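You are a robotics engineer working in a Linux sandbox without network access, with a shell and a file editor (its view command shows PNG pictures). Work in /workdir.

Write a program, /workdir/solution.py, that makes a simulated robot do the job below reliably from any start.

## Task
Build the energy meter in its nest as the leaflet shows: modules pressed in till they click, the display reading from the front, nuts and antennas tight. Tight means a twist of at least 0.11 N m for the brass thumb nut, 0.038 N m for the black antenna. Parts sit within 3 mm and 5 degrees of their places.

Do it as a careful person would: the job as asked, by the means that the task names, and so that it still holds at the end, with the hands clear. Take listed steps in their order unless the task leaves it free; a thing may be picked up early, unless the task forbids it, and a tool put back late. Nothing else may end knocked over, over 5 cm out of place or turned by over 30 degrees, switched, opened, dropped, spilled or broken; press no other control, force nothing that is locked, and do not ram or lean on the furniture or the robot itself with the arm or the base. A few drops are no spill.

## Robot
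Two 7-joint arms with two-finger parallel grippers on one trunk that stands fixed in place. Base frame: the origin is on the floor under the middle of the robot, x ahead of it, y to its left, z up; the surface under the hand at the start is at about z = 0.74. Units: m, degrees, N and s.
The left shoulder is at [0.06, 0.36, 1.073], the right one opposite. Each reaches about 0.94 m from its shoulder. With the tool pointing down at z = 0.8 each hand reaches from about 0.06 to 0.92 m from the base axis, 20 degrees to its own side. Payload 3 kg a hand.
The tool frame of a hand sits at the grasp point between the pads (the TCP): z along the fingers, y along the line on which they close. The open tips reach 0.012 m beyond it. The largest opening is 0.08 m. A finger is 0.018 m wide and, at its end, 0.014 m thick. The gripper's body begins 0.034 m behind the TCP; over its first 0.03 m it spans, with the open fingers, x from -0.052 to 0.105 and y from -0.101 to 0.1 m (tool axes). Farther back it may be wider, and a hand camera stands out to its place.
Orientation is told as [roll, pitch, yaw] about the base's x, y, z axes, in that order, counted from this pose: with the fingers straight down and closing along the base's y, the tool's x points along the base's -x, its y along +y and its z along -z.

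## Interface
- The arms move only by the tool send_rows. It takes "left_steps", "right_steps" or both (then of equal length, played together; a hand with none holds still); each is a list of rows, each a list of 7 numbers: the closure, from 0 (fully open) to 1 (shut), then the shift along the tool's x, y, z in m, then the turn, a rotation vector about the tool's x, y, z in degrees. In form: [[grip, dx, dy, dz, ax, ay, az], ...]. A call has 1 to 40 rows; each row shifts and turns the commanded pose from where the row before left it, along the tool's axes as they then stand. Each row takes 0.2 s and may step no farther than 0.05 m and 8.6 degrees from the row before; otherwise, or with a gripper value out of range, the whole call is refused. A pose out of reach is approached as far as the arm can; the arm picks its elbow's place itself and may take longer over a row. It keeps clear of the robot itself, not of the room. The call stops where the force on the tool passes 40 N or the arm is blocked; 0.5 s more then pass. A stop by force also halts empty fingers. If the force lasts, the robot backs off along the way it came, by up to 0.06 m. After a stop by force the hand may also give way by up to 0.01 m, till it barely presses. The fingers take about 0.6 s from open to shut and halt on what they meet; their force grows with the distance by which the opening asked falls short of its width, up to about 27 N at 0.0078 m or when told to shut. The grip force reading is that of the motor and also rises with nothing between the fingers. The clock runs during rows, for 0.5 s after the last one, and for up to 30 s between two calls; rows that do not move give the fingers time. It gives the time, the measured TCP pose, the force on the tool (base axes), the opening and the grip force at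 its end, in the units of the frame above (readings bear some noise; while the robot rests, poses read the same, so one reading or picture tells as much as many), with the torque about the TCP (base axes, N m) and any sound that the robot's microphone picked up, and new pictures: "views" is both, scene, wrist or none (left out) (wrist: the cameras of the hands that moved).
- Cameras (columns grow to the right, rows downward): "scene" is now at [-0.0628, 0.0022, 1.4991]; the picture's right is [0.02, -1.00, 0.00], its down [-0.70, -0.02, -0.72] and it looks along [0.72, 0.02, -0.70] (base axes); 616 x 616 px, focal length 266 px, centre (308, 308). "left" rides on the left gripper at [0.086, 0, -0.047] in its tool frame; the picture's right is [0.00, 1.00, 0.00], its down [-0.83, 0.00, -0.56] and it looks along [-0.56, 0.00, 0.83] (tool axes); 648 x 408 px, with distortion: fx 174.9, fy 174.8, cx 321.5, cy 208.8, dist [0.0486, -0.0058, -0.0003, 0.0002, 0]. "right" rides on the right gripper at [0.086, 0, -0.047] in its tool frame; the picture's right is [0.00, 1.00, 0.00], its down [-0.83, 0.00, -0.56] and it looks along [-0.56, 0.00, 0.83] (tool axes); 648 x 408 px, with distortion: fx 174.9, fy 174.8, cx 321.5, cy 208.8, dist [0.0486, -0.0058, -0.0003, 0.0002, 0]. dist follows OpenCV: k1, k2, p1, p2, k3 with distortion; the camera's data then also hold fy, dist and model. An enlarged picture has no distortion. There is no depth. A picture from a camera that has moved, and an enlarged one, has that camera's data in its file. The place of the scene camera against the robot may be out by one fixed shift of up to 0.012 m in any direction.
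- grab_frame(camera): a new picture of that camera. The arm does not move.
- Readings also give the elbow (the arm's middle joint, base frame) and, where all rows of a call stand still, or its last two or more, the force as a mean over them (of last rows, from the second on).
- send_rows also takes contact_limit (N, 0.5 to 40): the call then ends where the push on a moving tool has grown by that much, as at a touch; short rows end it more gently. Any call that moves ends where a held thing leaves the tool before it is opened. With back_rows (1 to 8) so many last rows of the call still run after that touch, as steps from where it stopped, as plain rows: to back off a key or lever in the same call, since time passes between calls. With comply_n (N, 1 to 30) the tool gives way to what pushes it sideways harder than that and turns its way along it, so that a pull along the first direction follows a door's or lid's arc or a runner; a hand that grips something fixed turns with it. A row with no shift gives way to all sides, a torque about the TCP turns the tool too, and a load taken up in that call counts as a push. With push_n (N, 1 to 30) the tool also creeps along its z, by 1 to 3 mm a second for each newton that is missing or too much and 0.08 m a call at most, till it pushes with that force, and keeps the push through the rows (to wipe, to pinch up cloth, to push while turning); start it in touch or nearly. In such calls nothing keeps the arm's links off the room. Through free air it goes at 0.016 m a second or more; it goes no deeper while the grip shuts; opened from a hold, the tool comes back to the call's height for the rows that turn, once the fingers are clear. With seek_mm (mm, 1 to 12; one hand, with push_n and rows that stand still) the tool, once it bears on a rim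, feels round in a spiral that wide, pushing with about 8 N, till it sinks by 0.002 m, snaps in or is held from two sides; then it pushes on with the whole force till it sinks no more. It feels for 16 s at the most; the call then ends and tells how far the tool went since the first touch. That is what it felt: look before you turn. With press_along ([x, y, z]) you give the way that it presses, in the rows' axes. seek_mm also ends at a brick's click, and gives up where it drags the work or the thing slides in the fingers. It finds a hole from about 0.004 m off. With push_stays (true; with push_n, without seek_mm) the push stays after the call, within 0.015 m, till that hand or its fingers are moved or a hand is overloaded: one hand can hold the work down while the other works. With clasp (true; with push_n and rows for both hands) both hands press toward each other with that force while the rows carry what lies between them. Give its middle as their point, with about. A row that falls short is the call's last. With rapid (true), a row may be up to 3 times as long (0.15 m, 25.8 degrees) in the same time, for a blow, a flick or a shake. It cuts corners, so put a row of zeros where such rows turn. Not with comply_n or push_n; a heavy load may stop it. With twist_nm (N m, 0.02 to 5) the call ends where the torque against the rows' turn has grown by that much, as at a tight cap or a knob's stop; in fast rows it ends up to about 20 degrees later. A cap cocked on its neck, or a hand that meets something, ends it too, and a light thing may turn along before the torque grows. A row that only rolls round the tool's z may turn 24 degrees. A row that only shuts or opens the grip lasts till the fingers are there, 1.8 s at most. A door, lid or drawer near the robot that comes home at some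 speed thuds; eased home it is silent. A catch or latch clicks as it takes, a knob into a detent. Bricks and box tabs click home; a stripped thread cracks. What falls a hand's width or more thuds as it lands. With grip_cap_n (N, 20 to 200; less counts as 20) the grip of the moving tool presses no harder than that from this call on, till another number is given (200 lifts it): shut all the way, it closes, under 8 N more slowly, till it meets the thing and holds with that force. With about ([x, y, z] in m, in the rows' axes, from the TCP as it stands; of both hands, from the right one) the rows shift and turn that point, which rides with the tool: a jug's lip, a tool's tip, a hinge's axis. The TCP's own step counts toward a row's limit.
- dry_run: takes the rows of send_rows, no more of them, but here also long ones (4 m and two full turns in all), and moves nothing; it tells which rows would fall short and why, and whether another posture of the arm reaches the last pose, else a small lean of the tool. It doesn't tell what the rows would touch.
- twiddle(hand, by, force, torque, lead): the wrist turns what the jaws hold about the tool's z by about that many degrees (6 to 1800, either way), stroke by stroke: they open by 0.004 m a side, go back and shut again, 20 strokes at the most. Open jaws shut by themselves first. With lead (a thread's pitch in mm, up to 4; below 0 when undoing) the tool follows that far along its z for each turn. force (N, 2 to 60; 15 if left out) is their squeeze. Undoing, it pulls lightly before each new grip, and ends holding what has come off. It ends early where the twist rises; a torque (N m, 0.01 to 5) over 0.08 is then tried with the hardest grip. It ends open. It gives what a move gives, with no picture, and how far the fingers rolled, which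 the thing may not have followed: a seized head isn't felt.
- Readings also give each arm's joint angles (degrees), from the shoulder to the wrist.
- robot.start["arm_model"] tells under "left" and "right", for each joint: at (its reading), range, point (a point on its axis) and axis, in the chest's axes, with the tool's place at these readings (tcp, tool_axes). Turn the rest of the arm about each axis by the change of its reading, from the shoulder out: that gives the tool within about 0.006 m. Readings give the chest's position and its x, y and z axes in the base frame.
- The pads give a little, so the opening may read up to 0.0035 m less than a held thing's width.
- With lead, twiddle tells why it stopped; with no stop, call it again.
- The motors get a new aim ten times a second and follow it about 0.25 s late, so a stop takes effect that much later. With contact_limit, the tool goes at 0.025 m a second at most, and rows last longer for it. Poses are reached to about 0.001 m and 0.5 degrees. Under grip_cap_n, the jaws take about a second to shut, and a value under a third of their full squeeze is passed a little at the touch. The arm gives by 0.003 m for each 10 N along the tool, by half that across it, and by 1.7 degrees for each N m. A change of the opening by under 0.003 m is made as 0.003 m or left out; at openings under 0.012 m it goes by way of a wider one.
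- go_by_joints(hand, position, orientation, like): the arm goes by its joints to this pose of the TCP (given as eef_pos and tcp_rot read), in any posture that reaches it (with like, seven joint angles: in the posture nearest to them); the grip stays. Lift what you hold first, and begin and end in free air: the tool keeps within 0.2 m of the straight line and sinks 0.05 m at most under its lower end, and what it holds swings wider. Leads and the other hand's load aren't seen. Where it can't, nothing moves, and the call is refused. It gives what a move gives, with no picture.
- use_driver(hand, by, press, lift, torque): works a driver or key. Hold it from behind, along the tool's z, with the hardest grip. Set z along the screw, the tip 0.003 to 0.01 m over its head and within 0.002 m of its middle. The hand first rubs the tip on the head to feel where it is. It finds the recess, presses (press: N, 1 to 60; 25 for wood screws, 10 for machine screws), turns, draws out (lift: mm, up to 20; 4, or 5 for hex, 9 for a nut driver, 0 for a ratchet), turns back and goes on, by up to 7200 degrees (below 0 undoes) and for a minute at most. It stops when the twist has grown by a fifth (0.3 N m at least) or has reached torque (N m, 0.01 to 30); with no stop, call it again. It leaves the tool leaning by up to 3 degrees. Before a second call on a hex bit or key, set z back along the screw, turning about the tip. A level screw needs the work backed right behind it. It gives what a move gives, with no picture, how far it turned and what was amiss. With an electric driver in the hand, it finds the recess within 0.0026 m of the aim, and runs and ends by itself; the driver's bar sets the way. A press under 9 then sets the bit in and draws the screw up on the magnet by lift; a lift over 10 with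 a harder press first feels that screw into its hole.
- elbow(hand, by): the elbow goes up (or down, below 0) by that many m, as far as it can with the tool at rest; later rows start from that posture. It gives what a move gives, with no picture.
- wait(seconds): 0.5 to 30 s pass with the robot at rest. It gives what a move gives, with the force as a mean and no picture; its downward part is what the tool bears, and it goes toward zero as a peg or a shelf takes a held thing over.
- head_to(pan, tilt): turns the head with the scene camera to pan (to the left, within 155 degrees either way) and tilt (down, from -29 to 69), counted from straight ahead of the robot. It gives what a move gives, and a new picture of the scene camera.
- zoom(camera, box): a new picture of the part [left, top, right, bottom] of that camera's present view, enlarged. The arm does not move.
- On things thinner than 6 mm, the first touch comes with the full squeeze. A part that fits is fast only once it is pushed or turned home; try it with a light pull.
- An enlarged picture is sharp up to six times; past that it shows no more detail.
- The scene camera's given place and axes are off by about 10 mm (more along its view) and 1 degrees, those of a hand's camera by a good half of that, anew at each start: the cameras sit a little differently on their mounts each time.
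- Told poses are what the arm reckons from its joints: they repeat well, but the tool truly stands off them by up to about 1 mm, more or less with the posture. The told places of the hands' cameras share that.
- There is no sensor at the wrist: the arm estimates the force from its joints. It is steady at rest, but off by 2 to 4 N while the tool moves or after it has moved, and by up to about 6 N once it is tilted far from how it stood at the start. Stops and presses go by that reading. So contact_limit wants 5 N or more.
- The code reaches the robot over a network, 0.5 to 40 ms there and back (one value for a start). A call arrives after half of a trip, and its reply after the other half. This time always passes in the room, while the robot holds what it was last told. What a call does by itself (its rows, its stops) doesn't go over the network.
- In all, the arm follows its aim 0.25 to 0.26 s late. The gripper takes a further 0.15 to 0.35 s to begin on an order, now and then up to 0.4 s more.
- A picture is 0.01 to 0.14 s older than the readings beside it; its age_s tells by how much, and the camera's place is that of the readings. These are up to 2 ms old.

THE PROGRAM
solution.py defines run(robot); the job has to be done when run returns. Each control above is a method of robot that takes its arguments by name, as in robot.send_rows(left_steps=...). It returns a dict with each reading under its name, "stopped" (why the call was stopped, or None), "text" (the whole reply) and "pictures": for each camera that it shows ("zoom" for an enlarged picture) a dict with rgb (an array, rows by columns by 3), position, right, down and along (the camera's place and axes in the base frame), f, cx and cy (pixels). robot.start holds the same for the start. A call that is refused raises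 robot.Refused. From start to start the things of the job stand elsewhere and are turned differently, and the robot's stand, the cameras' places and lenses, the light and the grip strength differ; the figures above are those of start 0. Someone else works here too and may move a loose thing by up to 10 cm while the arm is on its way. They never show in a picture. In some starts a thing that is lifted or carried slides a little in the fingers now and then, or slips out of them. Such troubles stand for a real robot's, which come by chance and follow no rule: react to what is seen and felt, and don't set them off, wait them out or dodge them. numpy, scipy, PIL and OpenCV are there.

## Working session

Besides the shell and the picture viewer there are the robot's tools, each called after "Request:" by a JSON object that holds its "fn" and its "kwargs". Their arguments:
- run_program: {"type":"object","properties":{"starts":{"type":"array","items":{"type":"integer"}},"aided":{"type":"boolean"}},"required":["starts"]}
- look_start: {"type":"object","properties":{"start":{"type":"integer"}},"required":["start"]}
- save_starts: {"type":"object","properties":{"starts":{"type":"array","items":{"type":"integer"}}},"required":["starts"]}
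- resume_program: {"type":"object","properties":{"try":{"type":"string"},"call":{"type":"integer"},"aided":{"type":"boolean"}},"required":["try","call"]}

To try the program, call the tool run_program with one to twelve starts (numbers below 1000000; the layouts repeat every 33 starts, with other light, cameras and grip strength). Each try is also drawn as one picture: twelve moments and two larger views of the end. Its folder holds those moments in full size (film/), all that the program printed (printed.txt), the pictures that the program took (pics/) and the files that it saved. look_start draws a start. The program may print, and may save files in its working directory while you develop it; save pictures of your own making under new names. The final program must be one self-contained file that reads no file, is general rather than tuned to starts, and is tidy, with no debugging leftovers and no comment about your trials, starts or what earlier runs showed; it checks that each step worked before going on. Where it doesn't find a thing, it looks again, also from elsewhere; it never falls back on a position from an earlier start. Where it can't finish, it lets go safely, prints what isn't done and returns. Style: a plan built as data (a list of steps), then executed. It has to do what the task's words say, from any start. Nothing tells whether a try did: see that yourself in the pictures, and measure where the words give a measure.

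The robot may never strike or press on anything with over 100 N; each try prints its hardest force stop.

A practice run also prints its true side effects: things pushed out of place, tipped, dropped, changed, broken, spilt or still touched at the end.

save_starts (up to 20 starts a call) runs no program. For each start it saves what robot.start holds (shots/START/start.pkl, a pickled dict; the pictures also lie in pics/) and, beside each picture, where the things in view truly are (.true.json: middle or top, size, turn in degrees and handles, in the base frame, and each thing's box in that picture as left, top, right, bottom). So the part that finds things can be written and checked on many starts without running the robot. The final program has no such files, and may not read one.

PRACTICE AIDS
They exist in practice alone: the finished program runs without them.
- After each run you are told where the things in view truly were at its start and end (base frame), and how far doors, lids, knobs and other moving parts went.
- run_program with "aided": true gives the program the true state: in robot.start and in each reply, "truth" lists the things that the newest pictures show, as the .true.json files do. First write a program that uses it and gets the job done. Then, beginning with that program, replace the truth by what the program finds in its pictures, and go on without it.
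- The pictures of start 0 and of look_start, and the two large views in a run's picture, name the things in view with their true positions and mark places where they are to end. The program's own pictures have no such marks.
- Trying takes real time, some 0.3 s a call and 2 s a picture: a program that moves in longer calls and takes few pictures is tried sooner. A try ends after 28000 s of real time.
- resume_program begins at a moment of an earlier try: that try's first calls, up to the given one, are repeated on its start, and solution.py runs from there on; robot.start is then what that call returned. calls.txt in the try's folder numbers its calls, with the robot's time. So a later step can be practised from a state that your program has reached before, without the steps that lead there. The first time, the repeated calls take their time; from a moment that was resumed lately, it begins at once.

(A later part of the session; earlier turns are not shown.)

```bash
cd /workdir/dev; cat src/40_* src/45_* src/50_*
```

```text
# ---------------------------------------------------------------- the parts
# A board's frame lies in the middle of its top face with x toward the terminal or the antenna sockets.
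# A small part's frame lies in its middle with z up; on the meter, its x runs along the boards.

@dataclass(eq=False)
class Kind:
    """What a part looks like, how it may lie, and where the fingers may take it.

    colours pairs a colour with points at which it shows. rests are the turns in which the part lies on a level
    surface, alike those that leave it as it is, guises those that only the mark on its top tells apart. A grip for
    fitting it is a point on its top, the width there along y, and how far the finger tips reach below that point.
    Let go at one of its tilts, the part rocks back onto its face.
    """
    name: str
    solid: np.ndarray
    edges: object
    colours: list
    rests: list
    alike: list
    grips: list
    round: bool = False
    flat: bool = False
    mark: np.ndarray = None
    guises: list = field(default_factory=lambda: LEVEL)
    tilts: tuple = (0,)

    @cached_property
    def hull(self):
        return corners(self.solid)

    @cached_property
    def radius(self):
        return np.linalg.norm(self.hull, axis=1).max()


def colour(hue=(0, 360), saturation=(0, 1), value=(0, 9)):
    """The test for a colour in a picture that is balanced so that the bare table is a grey of about 0.6."""
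    return lambda hsv: np.all((hsv >= [hue[0], saturation[0], value[0]]) & (hsv <= [hue[1], saturation[1], value[1]]), axis=-1)


GREEN = colour((95, 150), (0.45, 1), (0.08, 9))
PURPLE = colour((245, 300), (0.4, 1), (0.08, 9))
ORANGE = colour((15, 45), (0.5, 1), (0.25, 9))
BLUE = colour((198, 232), (0.64, 1), (0.12, 9))
BRASS = colour((32, 75), (0.35, 1), (0.1, 9))
BROWN = colour((10, 48), (0.2, 1), (0.06, 0.55))
BLACK = colour(value=(0, 0.2))
WHITE = colour(saturation=(0, 0.25), value=(0.3, 9))

LEVEL = [np.eye(4)]
HALF_TURNS = [turn("z", a) for a in (0, 180)]
FOUR_WAYS = [*HALF_TURNS, turn("x", 180), turn("y", 180)]
MARK_GRAIN = 0.125
SPINS = [turn("z", a) for a in range(0, 360, 15)]
STUDS = [(-80, 21), (-80, -21), (50, 21), (50, -21)]
POSTS = [(78, 18), (78, -18)]


def board_edges(sockets, eye):
    out = [oblong((0, 0, 0), 90, 28, 16, 0.06)]
    out += [arc((*stud, 0), radius, 14) for stud in STUDS for radius in (5.3, 3.0)]
    for x, half_x, half_y in sockets:
        out += [walls((x, 0), (half_x + 2.2, half_y + 2.2), 0, 3.6, eye, count=5),
                walls((x, 0), (half_x + 0.5, half_y + 0.5), 0, 3.6, eye, inside=True, count=5)]
    return np.vstack(out)


def power_edges(eye):
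    return np.vstack([board_edges([(-54, 11, 17), (-22, 7, 10), (2, 7, 10), (26, 7, 10)], eye),
                      block((73, 0, 7.5), (9, 20, 7.5), eye)])


def logic_edges(eye):
    return np.vstack([board_edges([(-48, 20, 13), (22, 15, 11)], eye), rim((-10, 0, 10.7), 6.3, eye, near=False),
                      *(flanks(post, 3.1, 4, 9, eye, 4) for post in POSTS)])


def cover_edges(eye):
    return np.vstack([oblong((0, 0, 0), 73, 28, 16, 0.06), oblong((-33, 0, 0), 18, 11), oblong((21.25, 10.65, 0), 30, 6.05),
                      *(arc((x, y, 0), 3.1, 14) for x, y, _ in spots((-65, 65), (-21, 21), 0))])


def antenna_edges(eye):
    return np.vstack([flanks((0, 0), 5.9, -29, -15, eye, 5), flanks((0, 0), 5.3, -11, 33, eye, 12),
                      rim((0, 0, -38), 5.7, eye, near=True), rim((0, 0, -30.2), 5.9, eye, near=True),
                      rim((0, 0, 36), 4.6, eye, near=False, half=1.0)])


def nest_edges(eye):
    out = [oblong((0, 0, 0), 96, 33, 16)]
    for stud in STUDS:
        out += [flanks(stud, 2.5, 10, 43, eye), flanks(stud, 2.5, 48, 55, eye, 3), rim((*stud, 4.4), 5.3, eye, near=True, count=6), arc((*stud, 57), 1.4, 6)]
    return np.vstack(out)


def nut_edges(eye):
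    return np.vstack([flanks((0, 0), 9.3, -4, 4.5, eye), arc((0, 0, 6.5), 8.6, 20), arc((0, 0, 6.5), 2.8, 14),
                      rim((0, 0, -4.5), 9, eye, near=True)])


def stencil(half, lines=(), frame=None):
    """The mark on a face of these half sizes: lines of text, each with its x and y range, or an embossed oblong."""
    ink = np.zeros(np.rint(2 * np.array(half[::-1]) / MARK_GRAIN).astype(int), np.float32)

    def pixel(x, y):
        return round((half[0] + x) / MARK_GRAIN), round((half[1] - y) / MARK_GRAIN)

    for text, x, y in lines:
        sheet = cv2.putText(np.zeros((90, 500), np.uint8), text, (9, 60), cv2.FONT_HERSHEY_SIMPLEX, 2, 1, 7)
        left, top, width, height = cv2.boundingRect(sheet)
        (a, b), (c, d) = pixel(x[0], y[1]), pixel(x[1], y[0])
        ink[b:d, a:c] = cv2.resize(sheet[top:top + height, left:left + width].astype(np.float32), (c - a, d - b))
    if frame:
        a = np.radians(np.arange(5, 360, 10))
        ring = np.c_[np.cos(a), np.sin(a)]
        cv2.polylines(ink, [np.array([pixel(*p) for p in 1.6 * ring + np.sign(ring) * (np.array(frame) - 1.6)])], True, 1, 2)
    return cv2.GaussianBlur(ink, (0, 0), 2)


def module(name, half, colours, mark, face=None, outline=None, alike=LEVEL, guises=FOUR_WAYS):
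    """A block that is pressed into a socket; face gives the half sizes of an oblong on its top."""
    def edges(eye):
        lines = [oblong((0, 0, half[2]), *face, 6, 0.2)] if face and eye[2] > half[2] + 0.15 * np.hypot(*eye[:2]) else []
        return np.vstack([outline(half, eye) if outline else block(np.zeros(3), half, eye), *lines])
    grips = [((0, 0, half[2]), 2 * half[1], bite) for bite in (8.5, 7, 5.5)]
    return Kind(name, np.array([box(*half)]), edges, colours, [*LEVEL, turn("y", 90), turn("x", 90)], alike, grips,
                mark=mark, guises=guises)


def turned(name, radius, half, bites, edges, colours, alike=SPINS, **more):
    return Kind(name, np.array([box(radius, radius, half)]), edges, colours, [*LEVEL, turn("y", 90)],
                alike, [((0, 0, half), 2 * radius, bite) for bite in bites], round=True, **more)


def board(name, solid, edges, colours, grips):
    return Kind(name, np.array(solid), edges, colours, LEVEL, LEVEL, grips, flat=True)


BARE = spots((-70, -35, 0, 35, 60), (-24, 24), 0)
POWER = board("power board", [box(90, 28, (-1.6, 0)), box((-67.2, 35.2), 12.2, (0, 3.8)), box((-67.2, -40.8), 19.2, (0, 3.8)),
                              box((64, 82), 20, (0, 15))],
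              power_edges, [(GREEN, BARE), (ORANGE, spots((67, 79), (-15, 0, 15), 15))],
              [((x, 0, 0), 56, bite) for bite in (4.2, 2.8) for x in (-15, 5, -35, -52)] + [((2, 0, 3.8), 24.4, 3), ((73, 0, 15), 40, 10)])
LOGIC = board("logic board", [box(90, 28, (-1.6, 0)), box((-70.2, 39.2), 15.2, (0, 3.8)), box((-16.3, -3.7), 6.3, (0, 10.7)),
                              box((73.5, 82.5), 22.5, (0, 9.5))],
              logic_edges, [(PURPLE, BARE), (BRASS, spots(78, (-18, 18), (3, 6))), (BLACK, spots((-12, -8), (-3, 3), 8))],
              [((x, 0, 0), 56, bite) for bite in (4.2, 2.8) for x in (-15, 5, -35, -52)] + [((-10, 0, 10.7), 12.6, 8)])
COVER = board("cover", [box(73, 28, (-18, 0))], cover_edges,
              [(WHITE, spots((-58, -12, 25, 58), (-22, 22), 0)), (colour((200, 240), (0.35, 1)), spots((-7, 49.5), (6, 10, 15), 0))],
              [((x, 0, 0), 56, 7) for x in (0, 20, -20)])
SUPPLY = module("supply module", (11, 17, 8), [(BLACK, spots((-7, 0, 7), (-12, 12), (-4, 6)))],
                stencil((8.5, 5.5), [("Haldruk", (-7.4, 7.4), (0.1, 3.1)), ("5 V 3 W", (-7.4, 7.4), (-3.7, -0.8))]))
TRANSFORMER = module("transformer", (7, 10, 9.5), [(BLUE, spots((-5, 5), (-7, 0, 7), (-7, 0, 7)))], stencil((5.3, 8.3), frame=(4.5, 7.5)),
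                     outline=bevelled, alike=HALF_TURNS, guises=[turn("x", a) for a in (0, 180, 90, 270)])
MARKED = {TRANSFORMER: module("transformer", (7, 10, 9.5), TRANSFORMER.colours, None, face=(4.5, 7.5), outline=bevelled)}
DISPLAY = module("display", (20, 13, 6.5), [(WHITE, spots((-18, 0, 18), (-11, 11), (-4, 6)))],
                 stencil((15.5, 8.6), [("00000.0", (-14.4, 14.4), (-0.2, 5.6)), ("kWh", (3.7, 14.4), (-7.9, -4))]), face=(17, 9.9))
RADIO = module("radio module", (15, 11, 6.2), [(lambda hsv: BROWN(hsv) | WHITE(hsv), spots((-11, 0, 11), (-7, 7), (-4, 4))),
                                                (BROWN, spots((-12, 12), (-8, 8), -4))],
               stencil((9.5, 5), [("Ionbury", (-7.7, 7.7), (-0.1, 3.8)), ("RM-24", (-6.3, 6.3), (-3.9, -1))]), face=(12.5, 8.5))
SPACER = turned("spacer", 6, 12, (13, 10), lambda eye: tube(6, 2.9, 12, eye), [(WHITE, spots((-3, 3), (-3, 3), (-9, -4, 1)))],
                [*SPINS, *(pose @ turn("y", 180) for pose in SPINS)])
NUT = turned("thumb nut", 9, 6.5, (9.5, 7.5), nut_edges, [(BRASS, spots((-5, 5), (-5, 5), (-4, 0, 5)))], tilts=(0, 20, -20))
ANTENNA = turned("antenna", 5.9, 38, (18,), antenna_edges, [(BLACK, spots((-2, 2), (-2, 2), (-20, -5, 10, 25))), (BRASS, spots((-3, 3), (-3, 3), -37))])
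NEST = board("nest", [box(104, 41, (-9, 0)), *(shift(*stud, 0) @ box(2.5, 2.5, (0, 57)) for stud in STUDS)], nest_edges,
             [(WHITE, spots((-60, -20, 20), (-15, 15), 0))], [])


# ---------------------------------------------------------------- the bench
# The bench's frame lies on the table under the middle of the nest, with x toward the leaflet and y to the left.

TABLE_HEIGHT = 740.0
MAT = box((-123, 135), 349, (0, 8))
MAT_COLOUR = np.array([0.27, 0.415, 0.58])
ON_MAT = spots(np.arange(-110, 121, 10), np.arange(-330, 331, 10), 8)
NEST_ON_BENCH = shift(0, 0, 17) @ turn("z", -90)
FIXTURES = np.array([
    box(600, 900, (-50, 0)), MAT,
    *(shift(-34, -160 - 48 * k, 8) @ box(2, 2, (0, 9)) for k in range(4)),  # pegs for the spacers
    *(shift(-85, -155 - 52 * k, 8) @ box(2, 2, (0, 6)) for k in range(4)),  # pegs for the nuts
    *(shift(x, y, 8) @ box(20, 4, (0, 9)) for x, y, _ in spots((5, 90), (190, 270), 0)),  # rails for the boards
    box((-147, 350), (-700, -389), (0, 81)), box((-110, 330), (-700, -420), (0, 145)),  # bin, and what is heaped in it
    box((-150, 320), (390, 700), (0, 70)), box((-900, 600), (690, 800), (0, 1200)),  # tray and wall
])
LEAFLET_ON_BENCH = shift(176, 0, 0) @ turn("y", 27)
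LEAFLET = np.array([box((0, 90), 209, (0, 305)), turn("y", -27) @ box((3, 195), 209, (0, 5))])
TABLE_EDGE = -395
OPEN_TABLE = np.array([box((TABLE_EDGE, 340), 389, 999), box((TABLE_EDGE, -148), 520, 999)])


def within(solid, point):
    return bool((np.abs(np.linalg.inv(solid) @ np.r_[point, 1])[..., :3].max(-1) <= 1).any())


def bench_edges(eye):
    nest = placed(NEST_ON_BENCH, nest_edges(apply(inv(NEST_ON_BENCH), eye)))
    return np.vstack([oblong((6, 0, 8), 129, 349, 40, 0.04), nest])


class Ground:
    """What a loose part may lie on: the table, the mat, and the level solids on them."""

    def __init__(self, bench, *solids):
        boxes = np.concatenate([bench @ FIXTURES[:2], *solids])
        self.bench, self.into = bench, np.linalg.inv(boxes)[:, :2]
        self.tops = boxes[:, 2, 3] + np.abs(boxes[:, 2, 2])

    def heights(self, points):
        over = np.abs(self.into @ np.c_[points, np.ones(len(points))].T).max(1) <= 1
        return np.where(over, self.tops[:, None], self.tops[0]).max(0)

    def under(self, point):
        return np.r_[point[:2], self.heights(point[None])]

    def lifted(self, kind, pose):
        """The pose of a small part, raised as far as it seems to have sunk into the ground."""
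        sunk = self.under(pose[:3, 3])[2] - apply(squared(kind, pose), kind.hull)[:, 2].min()
        return raised(pose, sunk) if 0 < sunk < 1.5 and not kind.flat else pose

    def levels(self, point, reach):
        """The heights of the ground within reach of a point."""
        return np.unique(self.heights(point + reach * spots((-1, 0, 1), (-1, 0, 1), 0)))

    def places(self, view, pixels):
        """Where small things lie that the picture shows at these pixels."""
        out = view.at_height(pixels, self.tops[0] + 8)
        for level in np.unique(self.tops):
            points = view.at_height(pixels, level + 8)
            out = np.where(self.heights(points)[:, None] >= level, points, out)
        return out


# ---------------------------------------------------------------- finding things in pictures

def seen_edges(edges):
    """The edges of a shape as fit_pose asks for them."""
    return lambda view, pose: edges(apply(inv(pose), view.eye))


def resting(kind, attitude, floor):
    """The pose of a part that is turned so and touches the floor under its origin."""
    pose = attitude.copy()
    pose[:3, 3] = floor - UP * (kind.hull @ attitude[2, :3]).min()
    return pose


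def squared(kind, pose):
    """The pose of a lying round part, spun about its axis so that its y is level; any other pose as it is."""
    if not kind.round or abs(pose[2, 2]) > 0.95:
        return pose
    return pose @ turn("z", np.degrees(np.arctan2(pose[2, 1], pose[2, 0])))


class Matcher:
    """Slides a part's outline and colours over a picture, up to reach mm from a place."""

    def __init__(self, kind, view, centre, reach):
        self.kind, self.grain = kind, max(0.6, kind.radius / 36)
        self.step = np.degrees(2.5 * self.grain / kind.radius)
        self.patch = view.aimed_at(centre, reach + 1.3 * kind.radius + 6, self.grain)
        self.slack = int(reach / self.grain)
        self.hsv = cv2.cvtColor(self.patch.rgb, cv2.COLOR_RGB2HSV)
        self.tints = [test(self.hsv) for test, _ in kind.colours]

    @cached_property
    def windows(self):
        layers = np.concatenate([self.patch.edge_maps, self.tints], dtype=np.float32)
        return np.lib.stride_tricks.sliding_window_view(layers, 2 * (2 * self.slack + 1,), (1, 2))

    def gather(self, layer, pixels):
        column, row = np.clip(np.rint(pixels).astype(int) - self.slack, 0, self.windows.shape[1] - 1).T
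        return self.windows[layer, row, column].mean(0)

    def match(self, pose, shown=None):
        """The best place for a part that is turned so and lies that high."""
        patch = self.patch
        edges = placed(pose, self.kind.edges(apply(inv(pose), patch.eye)))
        pixels, normals = edge_normals(patch, edges if shown is None else edges[shown(edges[:, :3])])
        score = self.gather(direction_bins(normals), pixels)
        tint = [self.gather(DIRECTIONS + i, patch.pixels(apply(pose, points))) for i, (_, points) in enumerate(self.kind.colours)]
        score = score * (0.15 + 0.85 * tint[0]) * (0.5 + 0.5 * np.mean(tint, axis=0))
        row, column = np.unravel_index(score.argmax(), score.shape)
        found = pose.copy()
        found[:3, 3] = patch.at_height(patch.pixels(pose[:3, 3]) + [column - self.slack, row - self.slack], pose[2, 3])
        return Fit(found, float(score.max()))

    def level(self, floor):
        """The best match for each way in which the part can rest on a level floor."""
        kind, out = self.kind, []
        for rest in kind.rests:
            period = 1 if kind.round and rest[2, 2] > 0.9 else 360 if kind.round or kind.flat else 180
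            poses = [resting(kind, turn("z", yaw) @ rest, floor) for yaw in np.arange(0, period, 1.5 * self.step)]
            for pose in poses:
                pose[:3, 3] = self.patch.at_height(self.patch.centre, pose[2, 3])
            out.append(best(map(self.match, poses)))
        return out

    def tilted(self, fit):
        """Improve a match by tipping and lifting the part."""
        steps = np.array(list(itertools.product((0,), (0,), *4 * [(-1, 0, 1)]))) * [0, 0, 0.06 * self.kind.radius, 1.5, 1.5, 1]
        for size in (1, 1, 0.5):
            fit = best(self.match(nudged(fit.pose, size * step * np.repeat([1, self.step], 3))) for step in steps)
        return fit


def best(fits):
    return max(fits, key=lambda fit: fit.share)


def mosaic(views):
    """One picture made of several that a camera took from one place."""
    f = max(view.f for view in views)
    flat = np.vstack([(np.array([(0, 0), view.rgb.shape[1::-1]]) - view.centre) / view.f for view in views])
    width, height = (np.ptp(flat, axis=0) * f).astype(int)
    out = View(np.zeros((height, width, 3), np.float32), views[0].pose, f, -flat.min(0) * f)
    for view in views:
        scale = f / view.f
        warp = np.c_[scale * np.eye(2), out.centre - scale * view.centre]
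        cv2.warpAffine(view.rgb, warp, (width, height), out.rgb, cv2.INTER_LINEAR, cv2.BORDER_TRANSPARENT)
    return out


def blobs(view, ground):
    """Places where the picture differs from what lies round about, the plainest first."""
    middle = view.at_height(np.array(view.rgb.shape[1::-1]) / 2, ground.tops[0])
    shrink = min(0.8 / view.scale(middle), 1.0)
    small = cv2.resize(np.clip(view.tones * 14, 0, 255).astype(np.uint8), None, fx=shrink, fy=shrink, interpolation=cv2.INTER_AREA)
    odd = cv2.GaussianBlur(np.linalg.norm(small.astype(np.float32) - cv2.medianBlur(small, 41), axis=2), (0, 0), 3)
    rows, columns = np.nonzero((odd == ndimage.maximum_filter(odd, 9)) & (odd > 5))
    order = np.argsort(-odd[rows, columns])
    return ground.places(view, (np.c_[columns, rows][order] + 0.5) / shrink)


def detect(kind, view, ground, places, known):
    """The parts of a kind that the picture shows near the places, the likeliest first; known is a solid of other things."""
    found, tried = [], np.empty((0, 3))
    reach = 1.1 * kind.radius + 2 if kind is not ANTENNA else 25
    for place in places[~hidden(places, view.eye, known)]:
        if within(ground.bench @ OPEN_TABLE, place) and np.all(np.linalg.norm(tried - place, axis=1) > 0.5 * reach):
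            tried = np.vstack([tried, place])
            matcher = Matcher(kind, view, place, reach)
            if all(tint.sum() * matcher.grain ** 2 > area for tint, area in zip(matcher.tints, (0.3 * kind.radius ** 2, 12))):
                fit = best(matcher.level(ground.under(place)))
                if fit.share > 0.2:
                    middle = fit.pose[:3, 3]
                    found.append(best(Matcher(kind, view, middle, 0.2 * kind.radius + 3).level(ground.under(middle))))
    out = []
    for fit in sorted(found, key=lambda fit: -fit.share):
        if kind.flat and not out:
            fit = Matcher(kind, view, fit.pose[:3, 3], 20).tilted(fit)
        beyond = fit.pose[:3, 3] + 40 * unit(fit.pose[:3, 3] - view.eye)
        if not any(hidden(beyond[None], view.eye, other.pose @ kind.solid)[0] for other in out):
            out += [fit] * (not hidden(fit.pose[None, :3, 3], view.eye, known)[0])
    return out


def grounded(kind, pose, eye, ground):
    """The pose slid along the ray from the eye till the part touches the ground."""
    ray = pose[:3, 3] - eye
    points = apply(squared(kind, pose), 0.96 * kind.hull)
    return shift(*ray * (points[:, 2] - ground.heights(points)).min() / -ray[2]) @ pose


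def locate(kind, view, ground, place, reach):
    """The pose of a loose part that lies within reach mm of a place in a close picture."""
    first = best(Matcher(kind, view, place, reach).level(ground.under(place)))
    matcher = Matcher(kind, view, first.pose[:3, 3], 0.2 * kind.radius + 3)

    if kind.flat:
        return locate_board(kind, view, matcher, ground.under(first.pose[:3, 3]))

    def fitted(pose, tilt):
        afloat = ground.under(pose[:3, 3])[2] > ground.tops[1] + 12
        for reaches in (matcher.grain * np.array([2.5, 1.5, 1]), (0.7, 0.5, 0.4)):
            if tilt and not afloat:
                pose = grounded(kind, pose, view.eye, ground)
            fit = fit_pose([view], seen_edges(kind.edges), pose, [9, 9, 9 if afloat else 0.6, tilt + 0.05, tilt + 0.05, 9], reaches)
            pose = fit.pose
        return Fit(pose, fit.share * matcher.match(pose).share * (0.75 if tilt else 1))

    options = [Fit(first.pose, 0)]
    for level in ground.levels(first.pose[:3, 3], 10):
        for fit in matcher.level(np.r_[place[:2], level]):
            if fit.share > 0.4 * first.share and level in ground.levels(fit.pose[:3, 3], 5):
                starts = [(fit.pose, 0), (matcher.tilted(fit).pose, 8)]
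                if kind is TRANSFORMER and abs(fit.pose[2, 0]) > 0.9:
                    starts += [(pose @ turn("x", 90), tilt) for pose, tilt in starts]
                options += [fitted(*start) for start in starts]
    return best(options)


def locate_board(kind, view, matcher, floor):
    """The pose of a board, which may lie on rails or lean on other things."""
    level = [matcher.level(floor + height * UP)[0] for height in (0, 6, 12, 18)]
    poses = [fit.pose for fit in level + [matcher.tilted(fit) for fit in level[::2]]]
    poses = [fit_pose([view], seen_edges(kind.edges), pose, [9, 9, 9, 8, 8, 9], reaches).pose
             for pose in poses for reaches in ((7, 4, 2.5, 1.5, 1, 0.7), (3, 2, 1.5, 1, 0.7))]
    return refine(kind, view, max(poses, key=lambda pose: agreement(kind, view, pose)))


def likeliest(view, edges, pose, reach, step, yaws=0):
    """The pose shifted along its x and y by up to reach, and turned by the yaws; those that suit the picture best come first."""
    edges = edges(apply(inv(pose), view.eye))
    edges, shifts = edges[view.shows(apply(pose, edges[:, :3]))], np.arange(-reach, reach + 0.1, step)
    poses = [pose @ shift(x, y, 0) @ turn("z", yaw) for x, y, yaw in spots(shifts, shifts, yaws)]
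    support = edge_support(view, np.array([placed(pose, edges) for pose in poses]), max(0.8 * step * view.scale(pose[:3, 3]), 1.5))
    return [poses[i] for i in np.argsort(-support)]


def refine(kind, view, pose):
    """The pose of a part, improved by one more picture."""
    def fitted(start, spread):
        return fit_pose([view], seen_edges(kind.edges), pose, spread, (2, 1.5, 1, 0.7, 0.5)[not kind.flat:], start=start).pose

    if kind.flat:
        starts = [pose, *likeliest(view, kind.edges, pose, 9.6, 1.2, np.arange(-3, 4))[:4]]
        return best(Fit(found, agreement(kind, view, found)) for found in (fitted(start, [5, 5, 2, 1.5, 1.5, 3]) for start in starts))
    tilt = 0.05 if np.abs(pose[2, :3]).max() > np.cos(np.radians(0.5)) else 2
    seen = Matcher(kind, view, pose[:3, 3], 4).match(pose)
    return Fit(fitted(seen.pose, [2, 2, 1, tilt, tilt, 3]), seen.share)


def agreement(kind, view, pose):
    """How much better than by chance the picture shows the edges of a board that lies so."""
    edges = placed(pose, kind.edges(apply(inv(pose), view.eye)))
    pixels, normals = edge_normals(view, edges[view.shows(edges[:, :3])])
    columns, rows = np.rint(pixels).astype(int).T
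    return 1.6 * (view.edge_maps[direction_bins(normals), rows, columns].sum() / max(len(rows), 0.4 * len(edges)) - 0.5)


def held_pose(kind, view, pose):
    """The pose of a part in the fingers: about the one given, unless it has slid down or swung about their closing line."""
    def slid(x, z, pitch, yaw=0):
        return view.tool @ shift(x, 0, z + 7) @ turn("y", pitch) @ turn("z", yaw) @ shift(0, 0, -7) @ inv(view.tool)

    def fitted(x, z, pitch, yaw=0):
        fit = fit_pose([view], seen_edges(kind.edges), slid(0, z, pitch) @ pose, spread, (1.5, 1, 0.6, 0.4),
                       view.tool, slid(x, z, pitch, yaw) @ pose)
        distance, turned = apart(fit.pose, pose)
        return Fit(fit.pose, fit.share - 0.04 * min(distance + turned / 2, 4))

    edges = placed(pose, kind.edges(apply(inv(pose), view.eye)))
    edges = edges[view.shows(edges[:, :3])]
    spread = [1, 0.5, 1, 1, 1, 1] if kind.flat else [0.6, 0.3, 1, 0.3, 0.7, 0.3]
    pitches = np.arange(-40, 41) * np.degrees(1 / kind.radius)
    slides = spots(np.arange(-4, 4.1) if kind.flat else 0, np.arange(-3, 8, 0.7), pitches[np.abs(pitches) < 21])
    support = edge_support(view, np.array([placed(slid(*slide), edges) for slide in slides]), max(0.4 * view.scale(pose[:3, 3]), 1.5))
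    slides = [(0, 0, 0), (-1.5, 0, 0), (1.5, 0, 0), *slides[np.argsort(-support)[:4]]]
    return best(fitted(*slide, yaw) for slide in slides for yaw in ((0, -1, 1) if kind.flat else (0,)))


def leaflet_offset(view, bench):
    """How far to the left the leaflet stands, from its white margins."""
    offsets = np.arange(-90, 91, 2.0)

    def brightness(y):
        points = apply(bench @ LEAFLET_ON_BENCH, spots(0, offsets + y, np.arange(10, 150, 10)))
        return np.median(sample(view.tones, view.pixels(points)).mean(1).reshape(len(offsets), -1), axis=1)

    return offsets[np.argmax(sum(brightness(204 * side) - brightness(212 * side) for side in (-1, 1)))]


def mark_match(kind, view, pose):
    """How well the picture shows the mark on the top of a part that lies so, and how squarely it looks at that top."""
    top = pose @ shift(0, 0, kind.hull[:, 2].max())
    height, width = np.array(kind.mark.shape) + 20
    x, y = np.meshgrid(np.arange(width) - width / 2, height / 2 - np.arange(height))
    points = apply(top, np.stack([x, y, 0 * x], -1) * MARK_GRAIN)
    facing = unit(view.eye - top[:3, 3]) @ top[:3, 2] * view.shows(points[::8, ::8].reshape(-1, 3)).mean() ** 2
    face = cv2.GaussianBlur(sample(view.tones, view.pixels(points)).mean(2), (0, 0), 1)
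    ink = cv2.GaussianBlur(np.abs(face - ndimage.median_filter(face, footprint=np.indices((33, 33)).sum(0) % 5 == 0)), (0, 0), 2)
    return cv2.matchTemplate(ink, kind.mark, cv2.TM_CCOEFF_NORMED).max(), facing
```

```bash
cd /workdir/dev; cat src/60_* src/70_*
```

```text
# ---------------------------------------------------------------- planning grasps and moves

ROOM = 3.2  # between an open finger and the part that it is about to take
FACES = [np.eye(4), turn("y", 90), turn("y", -90), turn("x", 90), turn("x", -90), turn("y", 180)]


@dataclass
class Grasps:
    """Ways to hold a kind of part: the tool's poses in its frame, their widths and costs, and which suit fitting it."""
    poses: np.ndarray
    widths: np.ndarray
    costs: np.ndarray
    straight: np.ndarray


def turning_anchors(half, tool):
    """Where a leaning tool may take a block of these half sizes and stay off the floor, before and after a quarter turn."""
    ups = np.sign(-tool[:3, 2]) * [1, 0, 1]
    finger, hand = (-(corners(tool @ solid) * ups).min(0) for solid in (FINGER, HAND))
    return [ups * np.maximum(np.maximum(finger + 0.9 + room, hand + 2 + 2 * room) - half, 0) for room in (0.5, 0.95, 2)]


@cache
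def grasps_for(kind):
    rows = [(shift(*top) @ DOWN @ half_turn @ shift(0, 0, bite - TIP), width, 0.1 * rank, True)
            for rank, (top, width, bite) in enumerate(kind.grips) for half_turn in HALF_TURNS]
    for frame in [] if kind.flat else [np.eye(4), turn("x", 90)] + [turn("z", 90)] * (not kind.round):
        half = np.abs(apply(inv(frame), kind.hull)).max(0)
        line_contact = kind.round and frame[2, 2] > 0.5
        face = spots(np.arange(-1, 1.1) if line_contact else np.arange(0.5 - half[0], half[0]), 0, np.arange(0.5 - half[2], half[2]))
        anchors = spots((-6, -3, 0, 3, 6), 0, np.arange(-3, 4) * max(3.0, half[2] / 3.5))
        for side, lean in itertools.product((0, 90, 180, 270) if half[1] < 25 else (), (0, 12, -12, 24, -24, 35, -35, 37, -37)):
            tool = turn("y", side + lean) @ DOWN @ shift(0, 0, -7)
            for anchor in [*anchors] * (abs(lean) < 36) + turning_anchors(half, tool) * (abs(lean) > 30):
                pose = shift(*anchor) @ tool
                x, _, z = apply(inv(pose), face).T
                hold = np.sum((np.abs(x) < PAD_HALF - 0.5) & (z > PAD_TOP) & (z < TIP - 1)) / (33 if line_contact else 140)
                if hold > 0.36 and z.min() > -28 and anchor @ pose[:3, 2] < 1:
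                    cost = 0.1 + 0.8 * max(1 - hold, 0) + 0.02 * abs(x.mean()) + 0.3 * (kind.round and not line_contact)
                    rows += [(half_turn @ frame @ pose if frame[2, 2] > 0.5 else frame @ half_turn @ pose, 2 * half[1], cost, False)
                             for half_turn in HALF_TURNS]
    return Grasps(*map(np.array, zip(*rows)))


def hand_costs(arms, tools, gaps, obstacles):
    """What it costs each arm to have its tool at each pose with the fingers that far open; infinite where it can't."""
    costs = np.full((len(arms), len(tools)), np.inf)
    usable = np.flatnonzero((tools[:, 2, 2] < -np.cos(np.radians(57))) & (np.abs(tools[:, 2, 1]) < 0.56))
    strain = np.array([arm.strain(tools[usable]) for arm in arms])
    usable, strain = usable[strain.min(0) < 1], strain[:, strain.min(0) < 1]
    room = np.zeros(len(usable))
    for gap in np.unique(gaps[usable]):
        some = gaps[usable] == gap
        room[some] = clearance(tools[usable[some], None] @ fingers(gap), obstacles) - 0.9
    clear = room > 0
    room[clear] = np.minimum(room[clear], (clearance(tools[usable[clear], None] @ HAND, obstacles) - 2) / 2)
    cost = 0.5 * strain ** 2 + 0.5 * np.exp(-np.abs(room) / 1.5) + 0.5 * (1 + tools[usable, 2, 2]) + tools[usable, 2, 1] ** 2
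    costs[:, usable] = np.where((strain < 1) & (room > 0), cost, np.inf)
    return costs


@dataclass
class Move:
    """A part is taken by an arm whose tool stands at grasp in the part's frame, and brought to the goal.

    In a rough move it is not known how exactly the part sits in the fingers.
    """
    arm: Arm
    grasp: np.ndarray
    width: float
    goal: np.ndarray
    last: bool
    cost: float
    rough: bool = False


def plan_move(arms, kind, pose, target, fitting, stages, obstacles):
    """The first move of the cheapest way to bring a part to its target; on the way it may be set down at stages.

    For fitting, the last move must hold the part straight from above.
    """
    grasps = grasps_for(kind)

    def costs(poses, only=slice(None)):
        tools = np.array(poses)[:, None] @ grasps.poses[only]
        gaps = np.broadcast_to(grasps.widths[only] + 2 * ROOM, tools.shape[:2]).ravel()
        out = np.full((len(poses), len(arms), len(grasps.poses)), np.inf)
        out[..., only] = hand_costs(arms, tools.reshape(-1, 4, 4), gaps, obstacles).reshape(len(arms), len(poses), -1).swapaxes(0, 1)
        return out

    def cheapest(start_costs, goals, goal_costs, last):
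        total = start_costs.min(0) + grasps.costs + goal_costs.min(0) + 1
        a, g = np.unravel_index(total.argmin(), total.shape)
        variant = inv(pose) @ starts[start_costs[:, a, g].argmin()]
        goal = goals[goal_costs[:, a, g].argmin()] @ inv(variant)
        return Move(arms[a], variant @ grasps.poses[g], grasps.widths[g], goal, last, total[a, g])

    starts, targets = [squared(kind, pose) @ alike for alike in kind.alike], [target @ alike for alike in kind.alike]
    start_costs, target_costs = costs(starts), costs(targets, grasps.straight if fitting else slice(None))
    start_costs += 0.15 * np.array([arm.parked for arm in arms])[:, None]
    moves = [cheapest(start_costs, targets, target_costs, True)]
    for floor in stages if start_costs.min() < np.inf else ():
        if min(move.cost for move in moves) < (2.8 if len(moves) == 1 else 3 + len(moves) / 2):
            break
        faces = LEVEL if kind.flat else [face for face in FACES if not kind.round or abs(face[2, 1]) < 0.5]
        stops = [[resting(kind, turn("z", yaw) @ turn("y", tilt) @ face, floor) for face in faces for yaw in range(0, 360, 30)]
                 for tilt in kind.tilts]
        stop_costs, onward = np.array([costs(poses) + abs(tilt) / 25 for poses, tilt in zip(stops, kind.tilts)]), target_costs.min(0)
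        for _ in range(3):
            rest = (stop_costs[0] + grasps.costs + onward).min(axis=(1, 2))[:, None, None] + 1
            onward = np.minimum(onward, (stop_costs + rest).min((0, 1)))
        moves.append(cheapest(start_costs, np.concatenate(stops), np.concatenate(stop_costs + rest), False))
    return min(moves, key=lambda move: move.cost)


def plan_rough_move(arms, kind, pose, stages, obstacles):
    """A move for a part whose faces no hand gets at: it is taken by its corners, as if it were round, and brought to a stage."""
    hull = kind.hull @ pose[:3, :3].T
    proxy = turned(kind.name, np.hypot(*hull.T[:2]).max(), hull[:, 2].max(), (8,), None, None)
    frame = shift(*pose[:3, 3])
    for floor in [] if kind.flat else stages:
        move = plan_move(arms, proxy, frame, resting(proxy, np.eye(4), floor), False, [], obstacles)
        if move.cost < np.inf:
            return replace(move, grasp=inv(pose) @ frame @ move.grasp, goal=move.goal @ inv(frame) @ pose, last=False, rough=True)
    raise Trouble(f"no hand gets at the {kind.name}")


def route(arm, goal, solid, obstacles, lowest):
    """A low way up, across and down to the goal that is within reach, and on which the hand with this solid keeps well clear."""
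    start, ways = arm.aim, []
    inward = unit((arm.shoulder - (start + goal)[:3, 3] / 2) * [1, 1, 0])
    for pull in (0, 50, 110, 180, -70):
        for height in np.arange(max(min(start[2, 3], goal[2, 3]), lowest), 1150, 15):
            way = [raised(pose, max(height - pose[2, 3], 0)) for pose in (start, goal)]
            if pull:
                poses = arm.between(*way, 20)
                way.insert(1, shift(*pull * inward) @ poses[(len(poses) - 1) // 2])
            poses = np.array([way[0], *(pose for a, b in itertools.pairwise(way) for pose in arm.between(a, b, 20))])
            if clearance(poses[:, None] @ solid, obstacles).min() > 14:
                strain = arm.strain(poses)
                ways.append((strain.max(), [b for a, b in itertools.pairwise([start, *way, goal]) if max(apart(a, b)) > 0.1]))
                if strain.max() < max(0.85, strain[0] + 0.05, strain[-1] + 0.05):
                    return ways[-1][1]
                break
    if not ways:
        raise Trouble(f"the {arm.name} arm has no clear way")
    return min(ways, key=lambda way: way[0])[1]


def viewpoint(arms, point, distance, yaw, slant, obstacles):
    """An arm and a pose from which its camera sees the point, with about that yaw and that far from straight down."""
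    options = spots(np.arange(-180, 180, 20), (0, -15, -30, 15), (5, 20, 35))
    tools = np.array([tool_pose((0, 0, 0), yaw + swing, pitch) for swing, pitch, _ in options])
    rays = tools[:, :3, 2] * np.cos(np.radians(options[:, 2:])) - tools[:, :3, 0] * np.sin(np.radians(options[:, 2:]))
    tools[:, :3, 3] = point - distance * rays - tools[:, :3, :3] @ CAMERA_AT
    solid = np.concatenate([HAND, fingers(30), fingers(FULL_GAP)])
    blocked = [hidden(point[None], point - distance * ray, obstacles)[0] for ray in rays]
    cost = np.abs(options[:, 0]) / 60 + np.abs(options[:, 1]) / 60 + np.abs(np.degrees(np.arccos(-rays[:, 2])) - slant) / 20
    cost = np.where(clearance(tools[:, None] @ solid, obstacles) > 15, cost + 3 * np.array(blocked), np.inf)
    strain = np.array([arm.strain(tools) for arm in arms])
    cost = np.where(strain < 0.9, cost + strain + 2 * np.arange(len(arms))[:, None], np.inf)
    a, i = np.unravel_index(cost.argmin(), cost.shape)
    if cost[a, i] < np.inf:
        return arms[a], tools[i]
    if distance > 350:
        raise Trouble("no hand's camera gets a view of the place")
    return viewpoint(arms, point, 1.25 * distance, yaw, slant, obstacles)


# ---------------------------------------------------------------- keeping track of the workplace

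SEEN = 0.24  # the least match at which a picture is taken to show a part
STOCK = {POWER: 1, LOGIC: 1, COVER: 1, TRANSFORMER: 3, NUT: 4, ANTENNA: 2, SUPPLY: 1, DISPLAY: 1, RADIO: 1, SPACER: 4}


class Part:
    """A part's pose; belief holds, for each of its guises, the evidence that this is how it truly lies."""

    def __init__(self, kind, pose):
        self.kind, self.frame = kind, pose
        self.belief = np.zeros(len(kind.guises))

    @property
    def pose(self):
        return self.frame @ self.kind.guises[self.belief.argmax()]

    @pose.setter
    def pose(self, pose):
        self.frame = pose @ inv(self.kind.guises[self.belief.argmax()])

    @property
    def solid(self):
        return self.pose @ self.kind.solid

    @property
    def sure(self):
        return len(self.belief) == 1 or np.diff(np.sort(self.belief))[-1] > 0.3

    @property
    def look(self):
        """The kind with all the edges that the part is known to show."""
        return MARKED.get(self.kind, self.kind) if self.sure else self.kind

    def found_at(self, pose):
        """Take a new pose; what is known of the mark is kept if the part has not moved."""
        nearest = min((pose @ guise @ alike for guise in self.kind.guises for alike in self.kind.alike),
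                      key=lambda variant: apart(variant, self.pose)[1])
        distance, turned = apart(nearest, self.pose)
        if self.belief.any() and distance < 8 and turned < 20:
            self.pose = nearest
        else:
            self.frame, self.belief = pose, 0 * self.belief
        if self.kind is TRANSFORMER:
            self.belief += [0.25 * (abs((self.frame @ guise)[:3, 2] @ pose[:3, 2]) > 0.7) for guise in self.kind.guises]

    def read_mark(self, view):
        for i, guise in enumerate(self.kind.guises if self.kind.mark is not None else ()):
            score, facing = mark_match(self.kind, view, self.frame @ guise)
            self.belief[i] += max(facing - 0.25, 0) * max((score - 0.28) / 0.08, -1.5)


class Workplace:
    """Knows where the bench and the parts are, and moves the arms among them."""

    def __init__(self, robot):
        self.arms = [Arm(robot, "left"), Arm(robot, "right")]
        self.head = Camera(robot, "scene")
        self.loose, self.fitted, self.last_seen, self.doubts = [], [], {}, 0
        self.held = self.move = None
        self.bench, self.leaflet = None, LEAFLET_ON_BENCH

    @property
    def nest(self):
        return self.bench @ NEST_ON_BENCH

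    def obstacles(self, but=None):
        parts = [part.solid for part in self.loose + self.fitted if part is not but and part is not self.held]
        return np.concatenate([self.bench @ FIXTURES, self.bench @ self.leaflet @ LEAFLET, self.nest @ NEST.solid, *parts])

    def ground(self, but=None):
        solids = [part.solid for part in self.fitted + [part for part in self.loose if part.kind.flat and part is not but]]
        return Ground(self.bench, self.nest @ NEST.solid[:1], *solids)

    def missing(self, kind):
        return STOCK[kind] - sum(part.kind is kind for part in self.loose + self.fitted)

    def lose(self, part, place):
        """Strike a part that is not where it should be off the list, and note where to look for it."""
        self.loose = [other for other in self.loose if other is not part]
        self.last_seen[part.kind] = self.ground().under(place)
        self.held = None
        self.doubts += 1

    def travel(self, arm, goal):
        """Bring an arm's tool to the goal; the other arm makes room first."""
        for other in self.arms:
            if other is not arm:
                self.drive(other, other.park)
        self.drive(arm, goal)

    def drive(self, arm, goal):
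        distance, turned = apart(arm.aim, goal)
        if distance > 4 or turned > 2:
            load = [inv(self.move.grasp) @ self.held.kind.solid] if self.held and arm is self.move.arm else []
            lowest = self.bench[2, 3] + 110 if distance > 120 and not load else 0
            way = route(arm, goal, np.concatenate([HAND, fingers(arm.gap), *load]), self.obstacles(), lowest)
            arm.go(*way, step=30 if load else 45)
            arm.straighten()
        elif distance > 0.05 or turned > 0.05:
            arm.go(goal)

    def park(self):
        for arm in self.arms:
            self.drive(arm, arm.park)

    def picture(self, arm, points, but=None):
        """A picture of the points from an arm's camera, with all that may hide them."""
        view = arm.look(points)
        view.screen = np.concatenate([view.screen, self.obstacles(but)[2:]])
        return view

    def visit(self, arms, point, distance, yaw, slant, but=None):
        """Bring a camera to where it sees the point; the arm that carries it."""
        arm, pose = viewpoint(arms, point, distance, yaw, slant, self.obstacles(but))
        self.travel(arm, pose)
        arm.settle()
        return arm

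    def take_bearings(self):
        """Calibrate the cameras, and find the mat, the nest and the leaflet."""
        for arm in self.arms:
            arm.go(tool_pose((520, arm.side * 200, 1000), 0, 30))
            arm.calibrate()
            arm.go(arm.park)
        seen = self.find_mat()
        self.bench = shift(*seen[:2, 3], TABLE_HEIGHT) @ turn("z", heading(seen))
        self.bench = self.find_nest(self.arms[0], 60, 330, -90, 20, 0.02)[1] @ inv(NEST_ON_BENCH)
        left, right = (self.true_up(arm) for arm in self.arms)
        self.bench = shift(*(left + right)[:3, 3] / 2) @ turn("z", (heading(left) + heading(right)) / 2)
        told = camera_pose(self.head.lens)
        self.head.error = inv(told) @ self.bench @ inv(seen) @ told

    def find_mat(self):
        """The pose of the bench as the head's camera sees it."""
        _, whole = self.head.zoom(np.zeros(2), self.head.size)
        hsv = cv2.cvtColor(whole.rgb * np.float32(0.6 / np.median(whole.rgb, axis=(0, 1))), cv2.COLOR_RGB2HSV)
        labels, _ = ndimage.label(colour((195, 235), (0.3, 0.75))(hsv))
        rows, columns = np.nonzero(labels == np.bincount(labels.ravel())[1:].argmax() + 1)
        centre, sides, yaw = cv2.minAreaRect(np.float32(whole.at_height(np.c_[columns, rows], TABLE_HEIGHT + 8)[:, :2]))
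        bench = shift(*centre, TABLE_HEIGHT) @ turn("z", wrap(yaw + 90 * (sides[0] > sides[1]), 180)) @ shift(-MAT[0, 3], 0, 0)
        _, view = self.head.zoom(*self.head.frame(camera_pose(self.head.lens), corners(bench @ box(190, 400, 0))))
        slid = [shift(*depth * unit(bench[:3, 3] - view.eye)) @ bench for depth in range(-90, 91, 15)]
        fit = best(fit_pose([view], seen_edges(bench_edges), start, [30, 30, 15, 1, 1, 2], (12, 8, 5, 3, 2, 2))
                   for pose in slid for start in likeliest(view, bench_edges, pose, 40, 5, np.arange(-3, 4))[:3])
        if fit.share < 0.5:
            raise Trouble("the mat is not to be seen")
        self.head.balance(view, apply(fit.pose, ON_MAT), MAT_COLOUR)
        return fit.pose

    def find_nest(self, arm, reach, distance, yaw, slant, tilt):
        """The poses of an arm's tool and of the nest, which lies within reach mm and tilt degrees of where it is taken to be."""
        self.visit([arm], self.nest[:3, 3], distance, yaw, slant)
        view = arm.look(corners(self.nest @ box(105 + reach, 45 + reach, (0, 60))))
        fit = best(fit_pose([view], seen_edges(nest_edges), start, [5, 5, 3, 0.02, 0.02, 2], (5, 3, 2, 1.2, 0.8, 0.8))
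                   for start in likeliest(view, nest_edges, self.nest, reach, 2, (-2, 0, 2))[:6])
        if fit.share < 0.68:
            raise Trouble("the nest is not to be seen")
        arm.camera.balance(view, apply(fit.pose @ inv(NEST_ON_BENCH), ON_MAT), MAT_COLOUR)
        return view.tool, fit_pose([view], seen_edges(nest_edges), fit.pose, [3, 3, 3, tilt, tilt, 2], (1.2, 0.8, 0.6, 0.5)).pose

    def true_up(self, arm):
        """Turn a camera's mounting about the fingers till it shows the nest level and in one place from all sides; the bench's pose."""
        sights = [self.find_nest(arm, 12, 240, yaw * arm.side, slant, 2) for yaw, slant in ((-90, 5), (-90, 45), (0, 45))]

        def nest(x):
            return shift(*x[3:6]) @ self.nest @ turn("z", x[6])

        def misfit(x):
            seen = [tool @ spin(x[:3]) @ inv(tool) @ pose for tool, pose in sights]
            return np.r_[x[:3] / 0.4, *(np.r_[(pose - nest(x))[:3, 3] / 0.4, rotvec(pose @ inv(nest(x))) / 0.2] for pose in seen)]

        x = least_squares(misfit, np.zeros(7), loss="soft_l1").x
        arm.camera.error = inv(arm.mount()) @ spin(x[:3]) @ arm.mount() @ arm.camera.error
        return nest(x) @ inv(NEST_ON_BENCH)

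    def overview(self):
        """A sharp picture of the whole table from the head's camera."""
        self.park()
        told = camera_pose(self.head.lens)
        tiles = [self.bench @ shift(x, y, 0) @ box(185, 165, 0) for x, y, _ in spots((-210, 140), (-290, 0, 290), 0)]
        return mosaic([self.head.zoom(*self.head.frame(told, corners(tile)))[1] for tile in tiles])

    def survey(self):
        """Find the leaflet and all loose parts."""
        view, ground = self.overview(), Ground(self.bench)
        self.leaflet = shift(0, leaflet_offset(view, self.bench), 0) @ LEAFLET_ON_BENCH
        self.loose, places = [], blobs(view, ground)
        for kind, count in STOCK.items():
            self.loose += [Part(kind, fit.pose) for fit in detect(kind, view, ground, places, self.obstacles()[2:])[:count]]

    def lookouts(self, place):
        """Pictures in which to search: round a place if one is given, then of all the table, from the head and from the hands."""
        def from_above(point, yaw, slant):
            arm = self.visit(self.handiest(point), point, 330, yaw, slant)
            return arm.look(corners(shift(*point) @ box(140, 140, 0)))

        if place is not None:
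            yield from_above(place, 0, 15)
        yield self.overview()
        if place is not None:
            yield from_above(place, 150, 30)
        for point in apply(self.bench, spots((0, 220, -250), (-270, 0, 270), 0)):
            yield from_above(point, 0, 10)

    def search(self, kind):
        """Look for a missing part till one stands up to a close look."""
        tried = [part.pose[:3, 3] for part in self.loose + self.fitted if part.kind is kind]
        known = np.reshape(tried, (-1, 3))
        for view in self.lookouts(self.last_seen.pop(kind, None)):
            ground = self.ground()
            fits = [fit for fit in detect(kind, view, ground, blobs(view, ground), self.obstacles()[2:]) if fit.share > SEEN
                    and all(np.linalg.norm(np.cross(unit(fit.pose[:3, 3] - view.eye), place - view.eye)) > 8 for place in tried)]
            for fit in fits[:3]:
                part = Part(kind, fit.pose)
                if self.recognize(part) and np.all(np.linalg.norm(known - part.pose[:3, 3], axis=1) > 10):
                    self.loose.append(part)
                    return
                tried.append(fit.pose[:3, 3])

    def handiest(self, place):
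        """The arms, first the one that gets to a place with more ease."""
        return sorted(self.arms, key=lambda arm: arm.strain(tool_pose(place)[None])[0] - 0.001 * arm.side * place[1] + 0.4 * arm.parked)

    def recognize(self, part):
        """Find a loose part's pose from close by; whether it is there."""
        kind, place = part.kind, part.pose[:3, 3]
        arm = self.visit(self.handiest(place), place, 130 + kind.radius, 70 * self.doubts, 45 if kind is ANTENNA else 28, part)
        view = self.picture(arm, corners(shift(*place) @ box(*3 * [0.8 * kind.radius + 14])), part)
        fit = locate(kind, view, self.ground(part), place, 14)
        if fit.share < SEEN:
            return False
        part.found_at(self.ground(part).lifted(kind, fit.pose))
        part.read_mark(view)
        return True

    def inspect(self, part):
        """Find a loose part's pose, and the side with its mark."""
        if not self.recognize(part):
            self.lose(part, part.pose[:3, 3])
            raise Trouble(f"the {part.kind.name} is not where it was seen")
        for i in np.argsort(-part.belief, kind="stable"):
            top, place = (part.frame @ part.kind.guises[i])[:3, 2], part.pose[:3, 3]
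            if not part.sure and abs(top[2]) < 0.7:
                yaw = np.degrees(np.arctan2(-top[1], -top[0]))
                self.look_again(self.visit(self.handiest(place), place, 130 + part.kind.radius, yaw, 52, part), part)

    def close_up(self, arm, part):
        return self.picture(arm, corners(part.pose @ box(*(np.abs(part.kind.hull).max(0) + 7))), part)

    def look_again(self, arm, part):
        """Improve what is known of a loose part by a picture from where the arm rests."""
        view = self.close_up(arm, part)
        fit = refine(part.look, view, part.pose)
        if fit.share < SEEN:
            self.lose(part, part.pose[:3, 3])
            raise Trouble(f"the {part.kind.name} has been moved")
        part.pose = self.ground(part).lifted(part.kind, fit.pose)
        part.read_mark(view)
```

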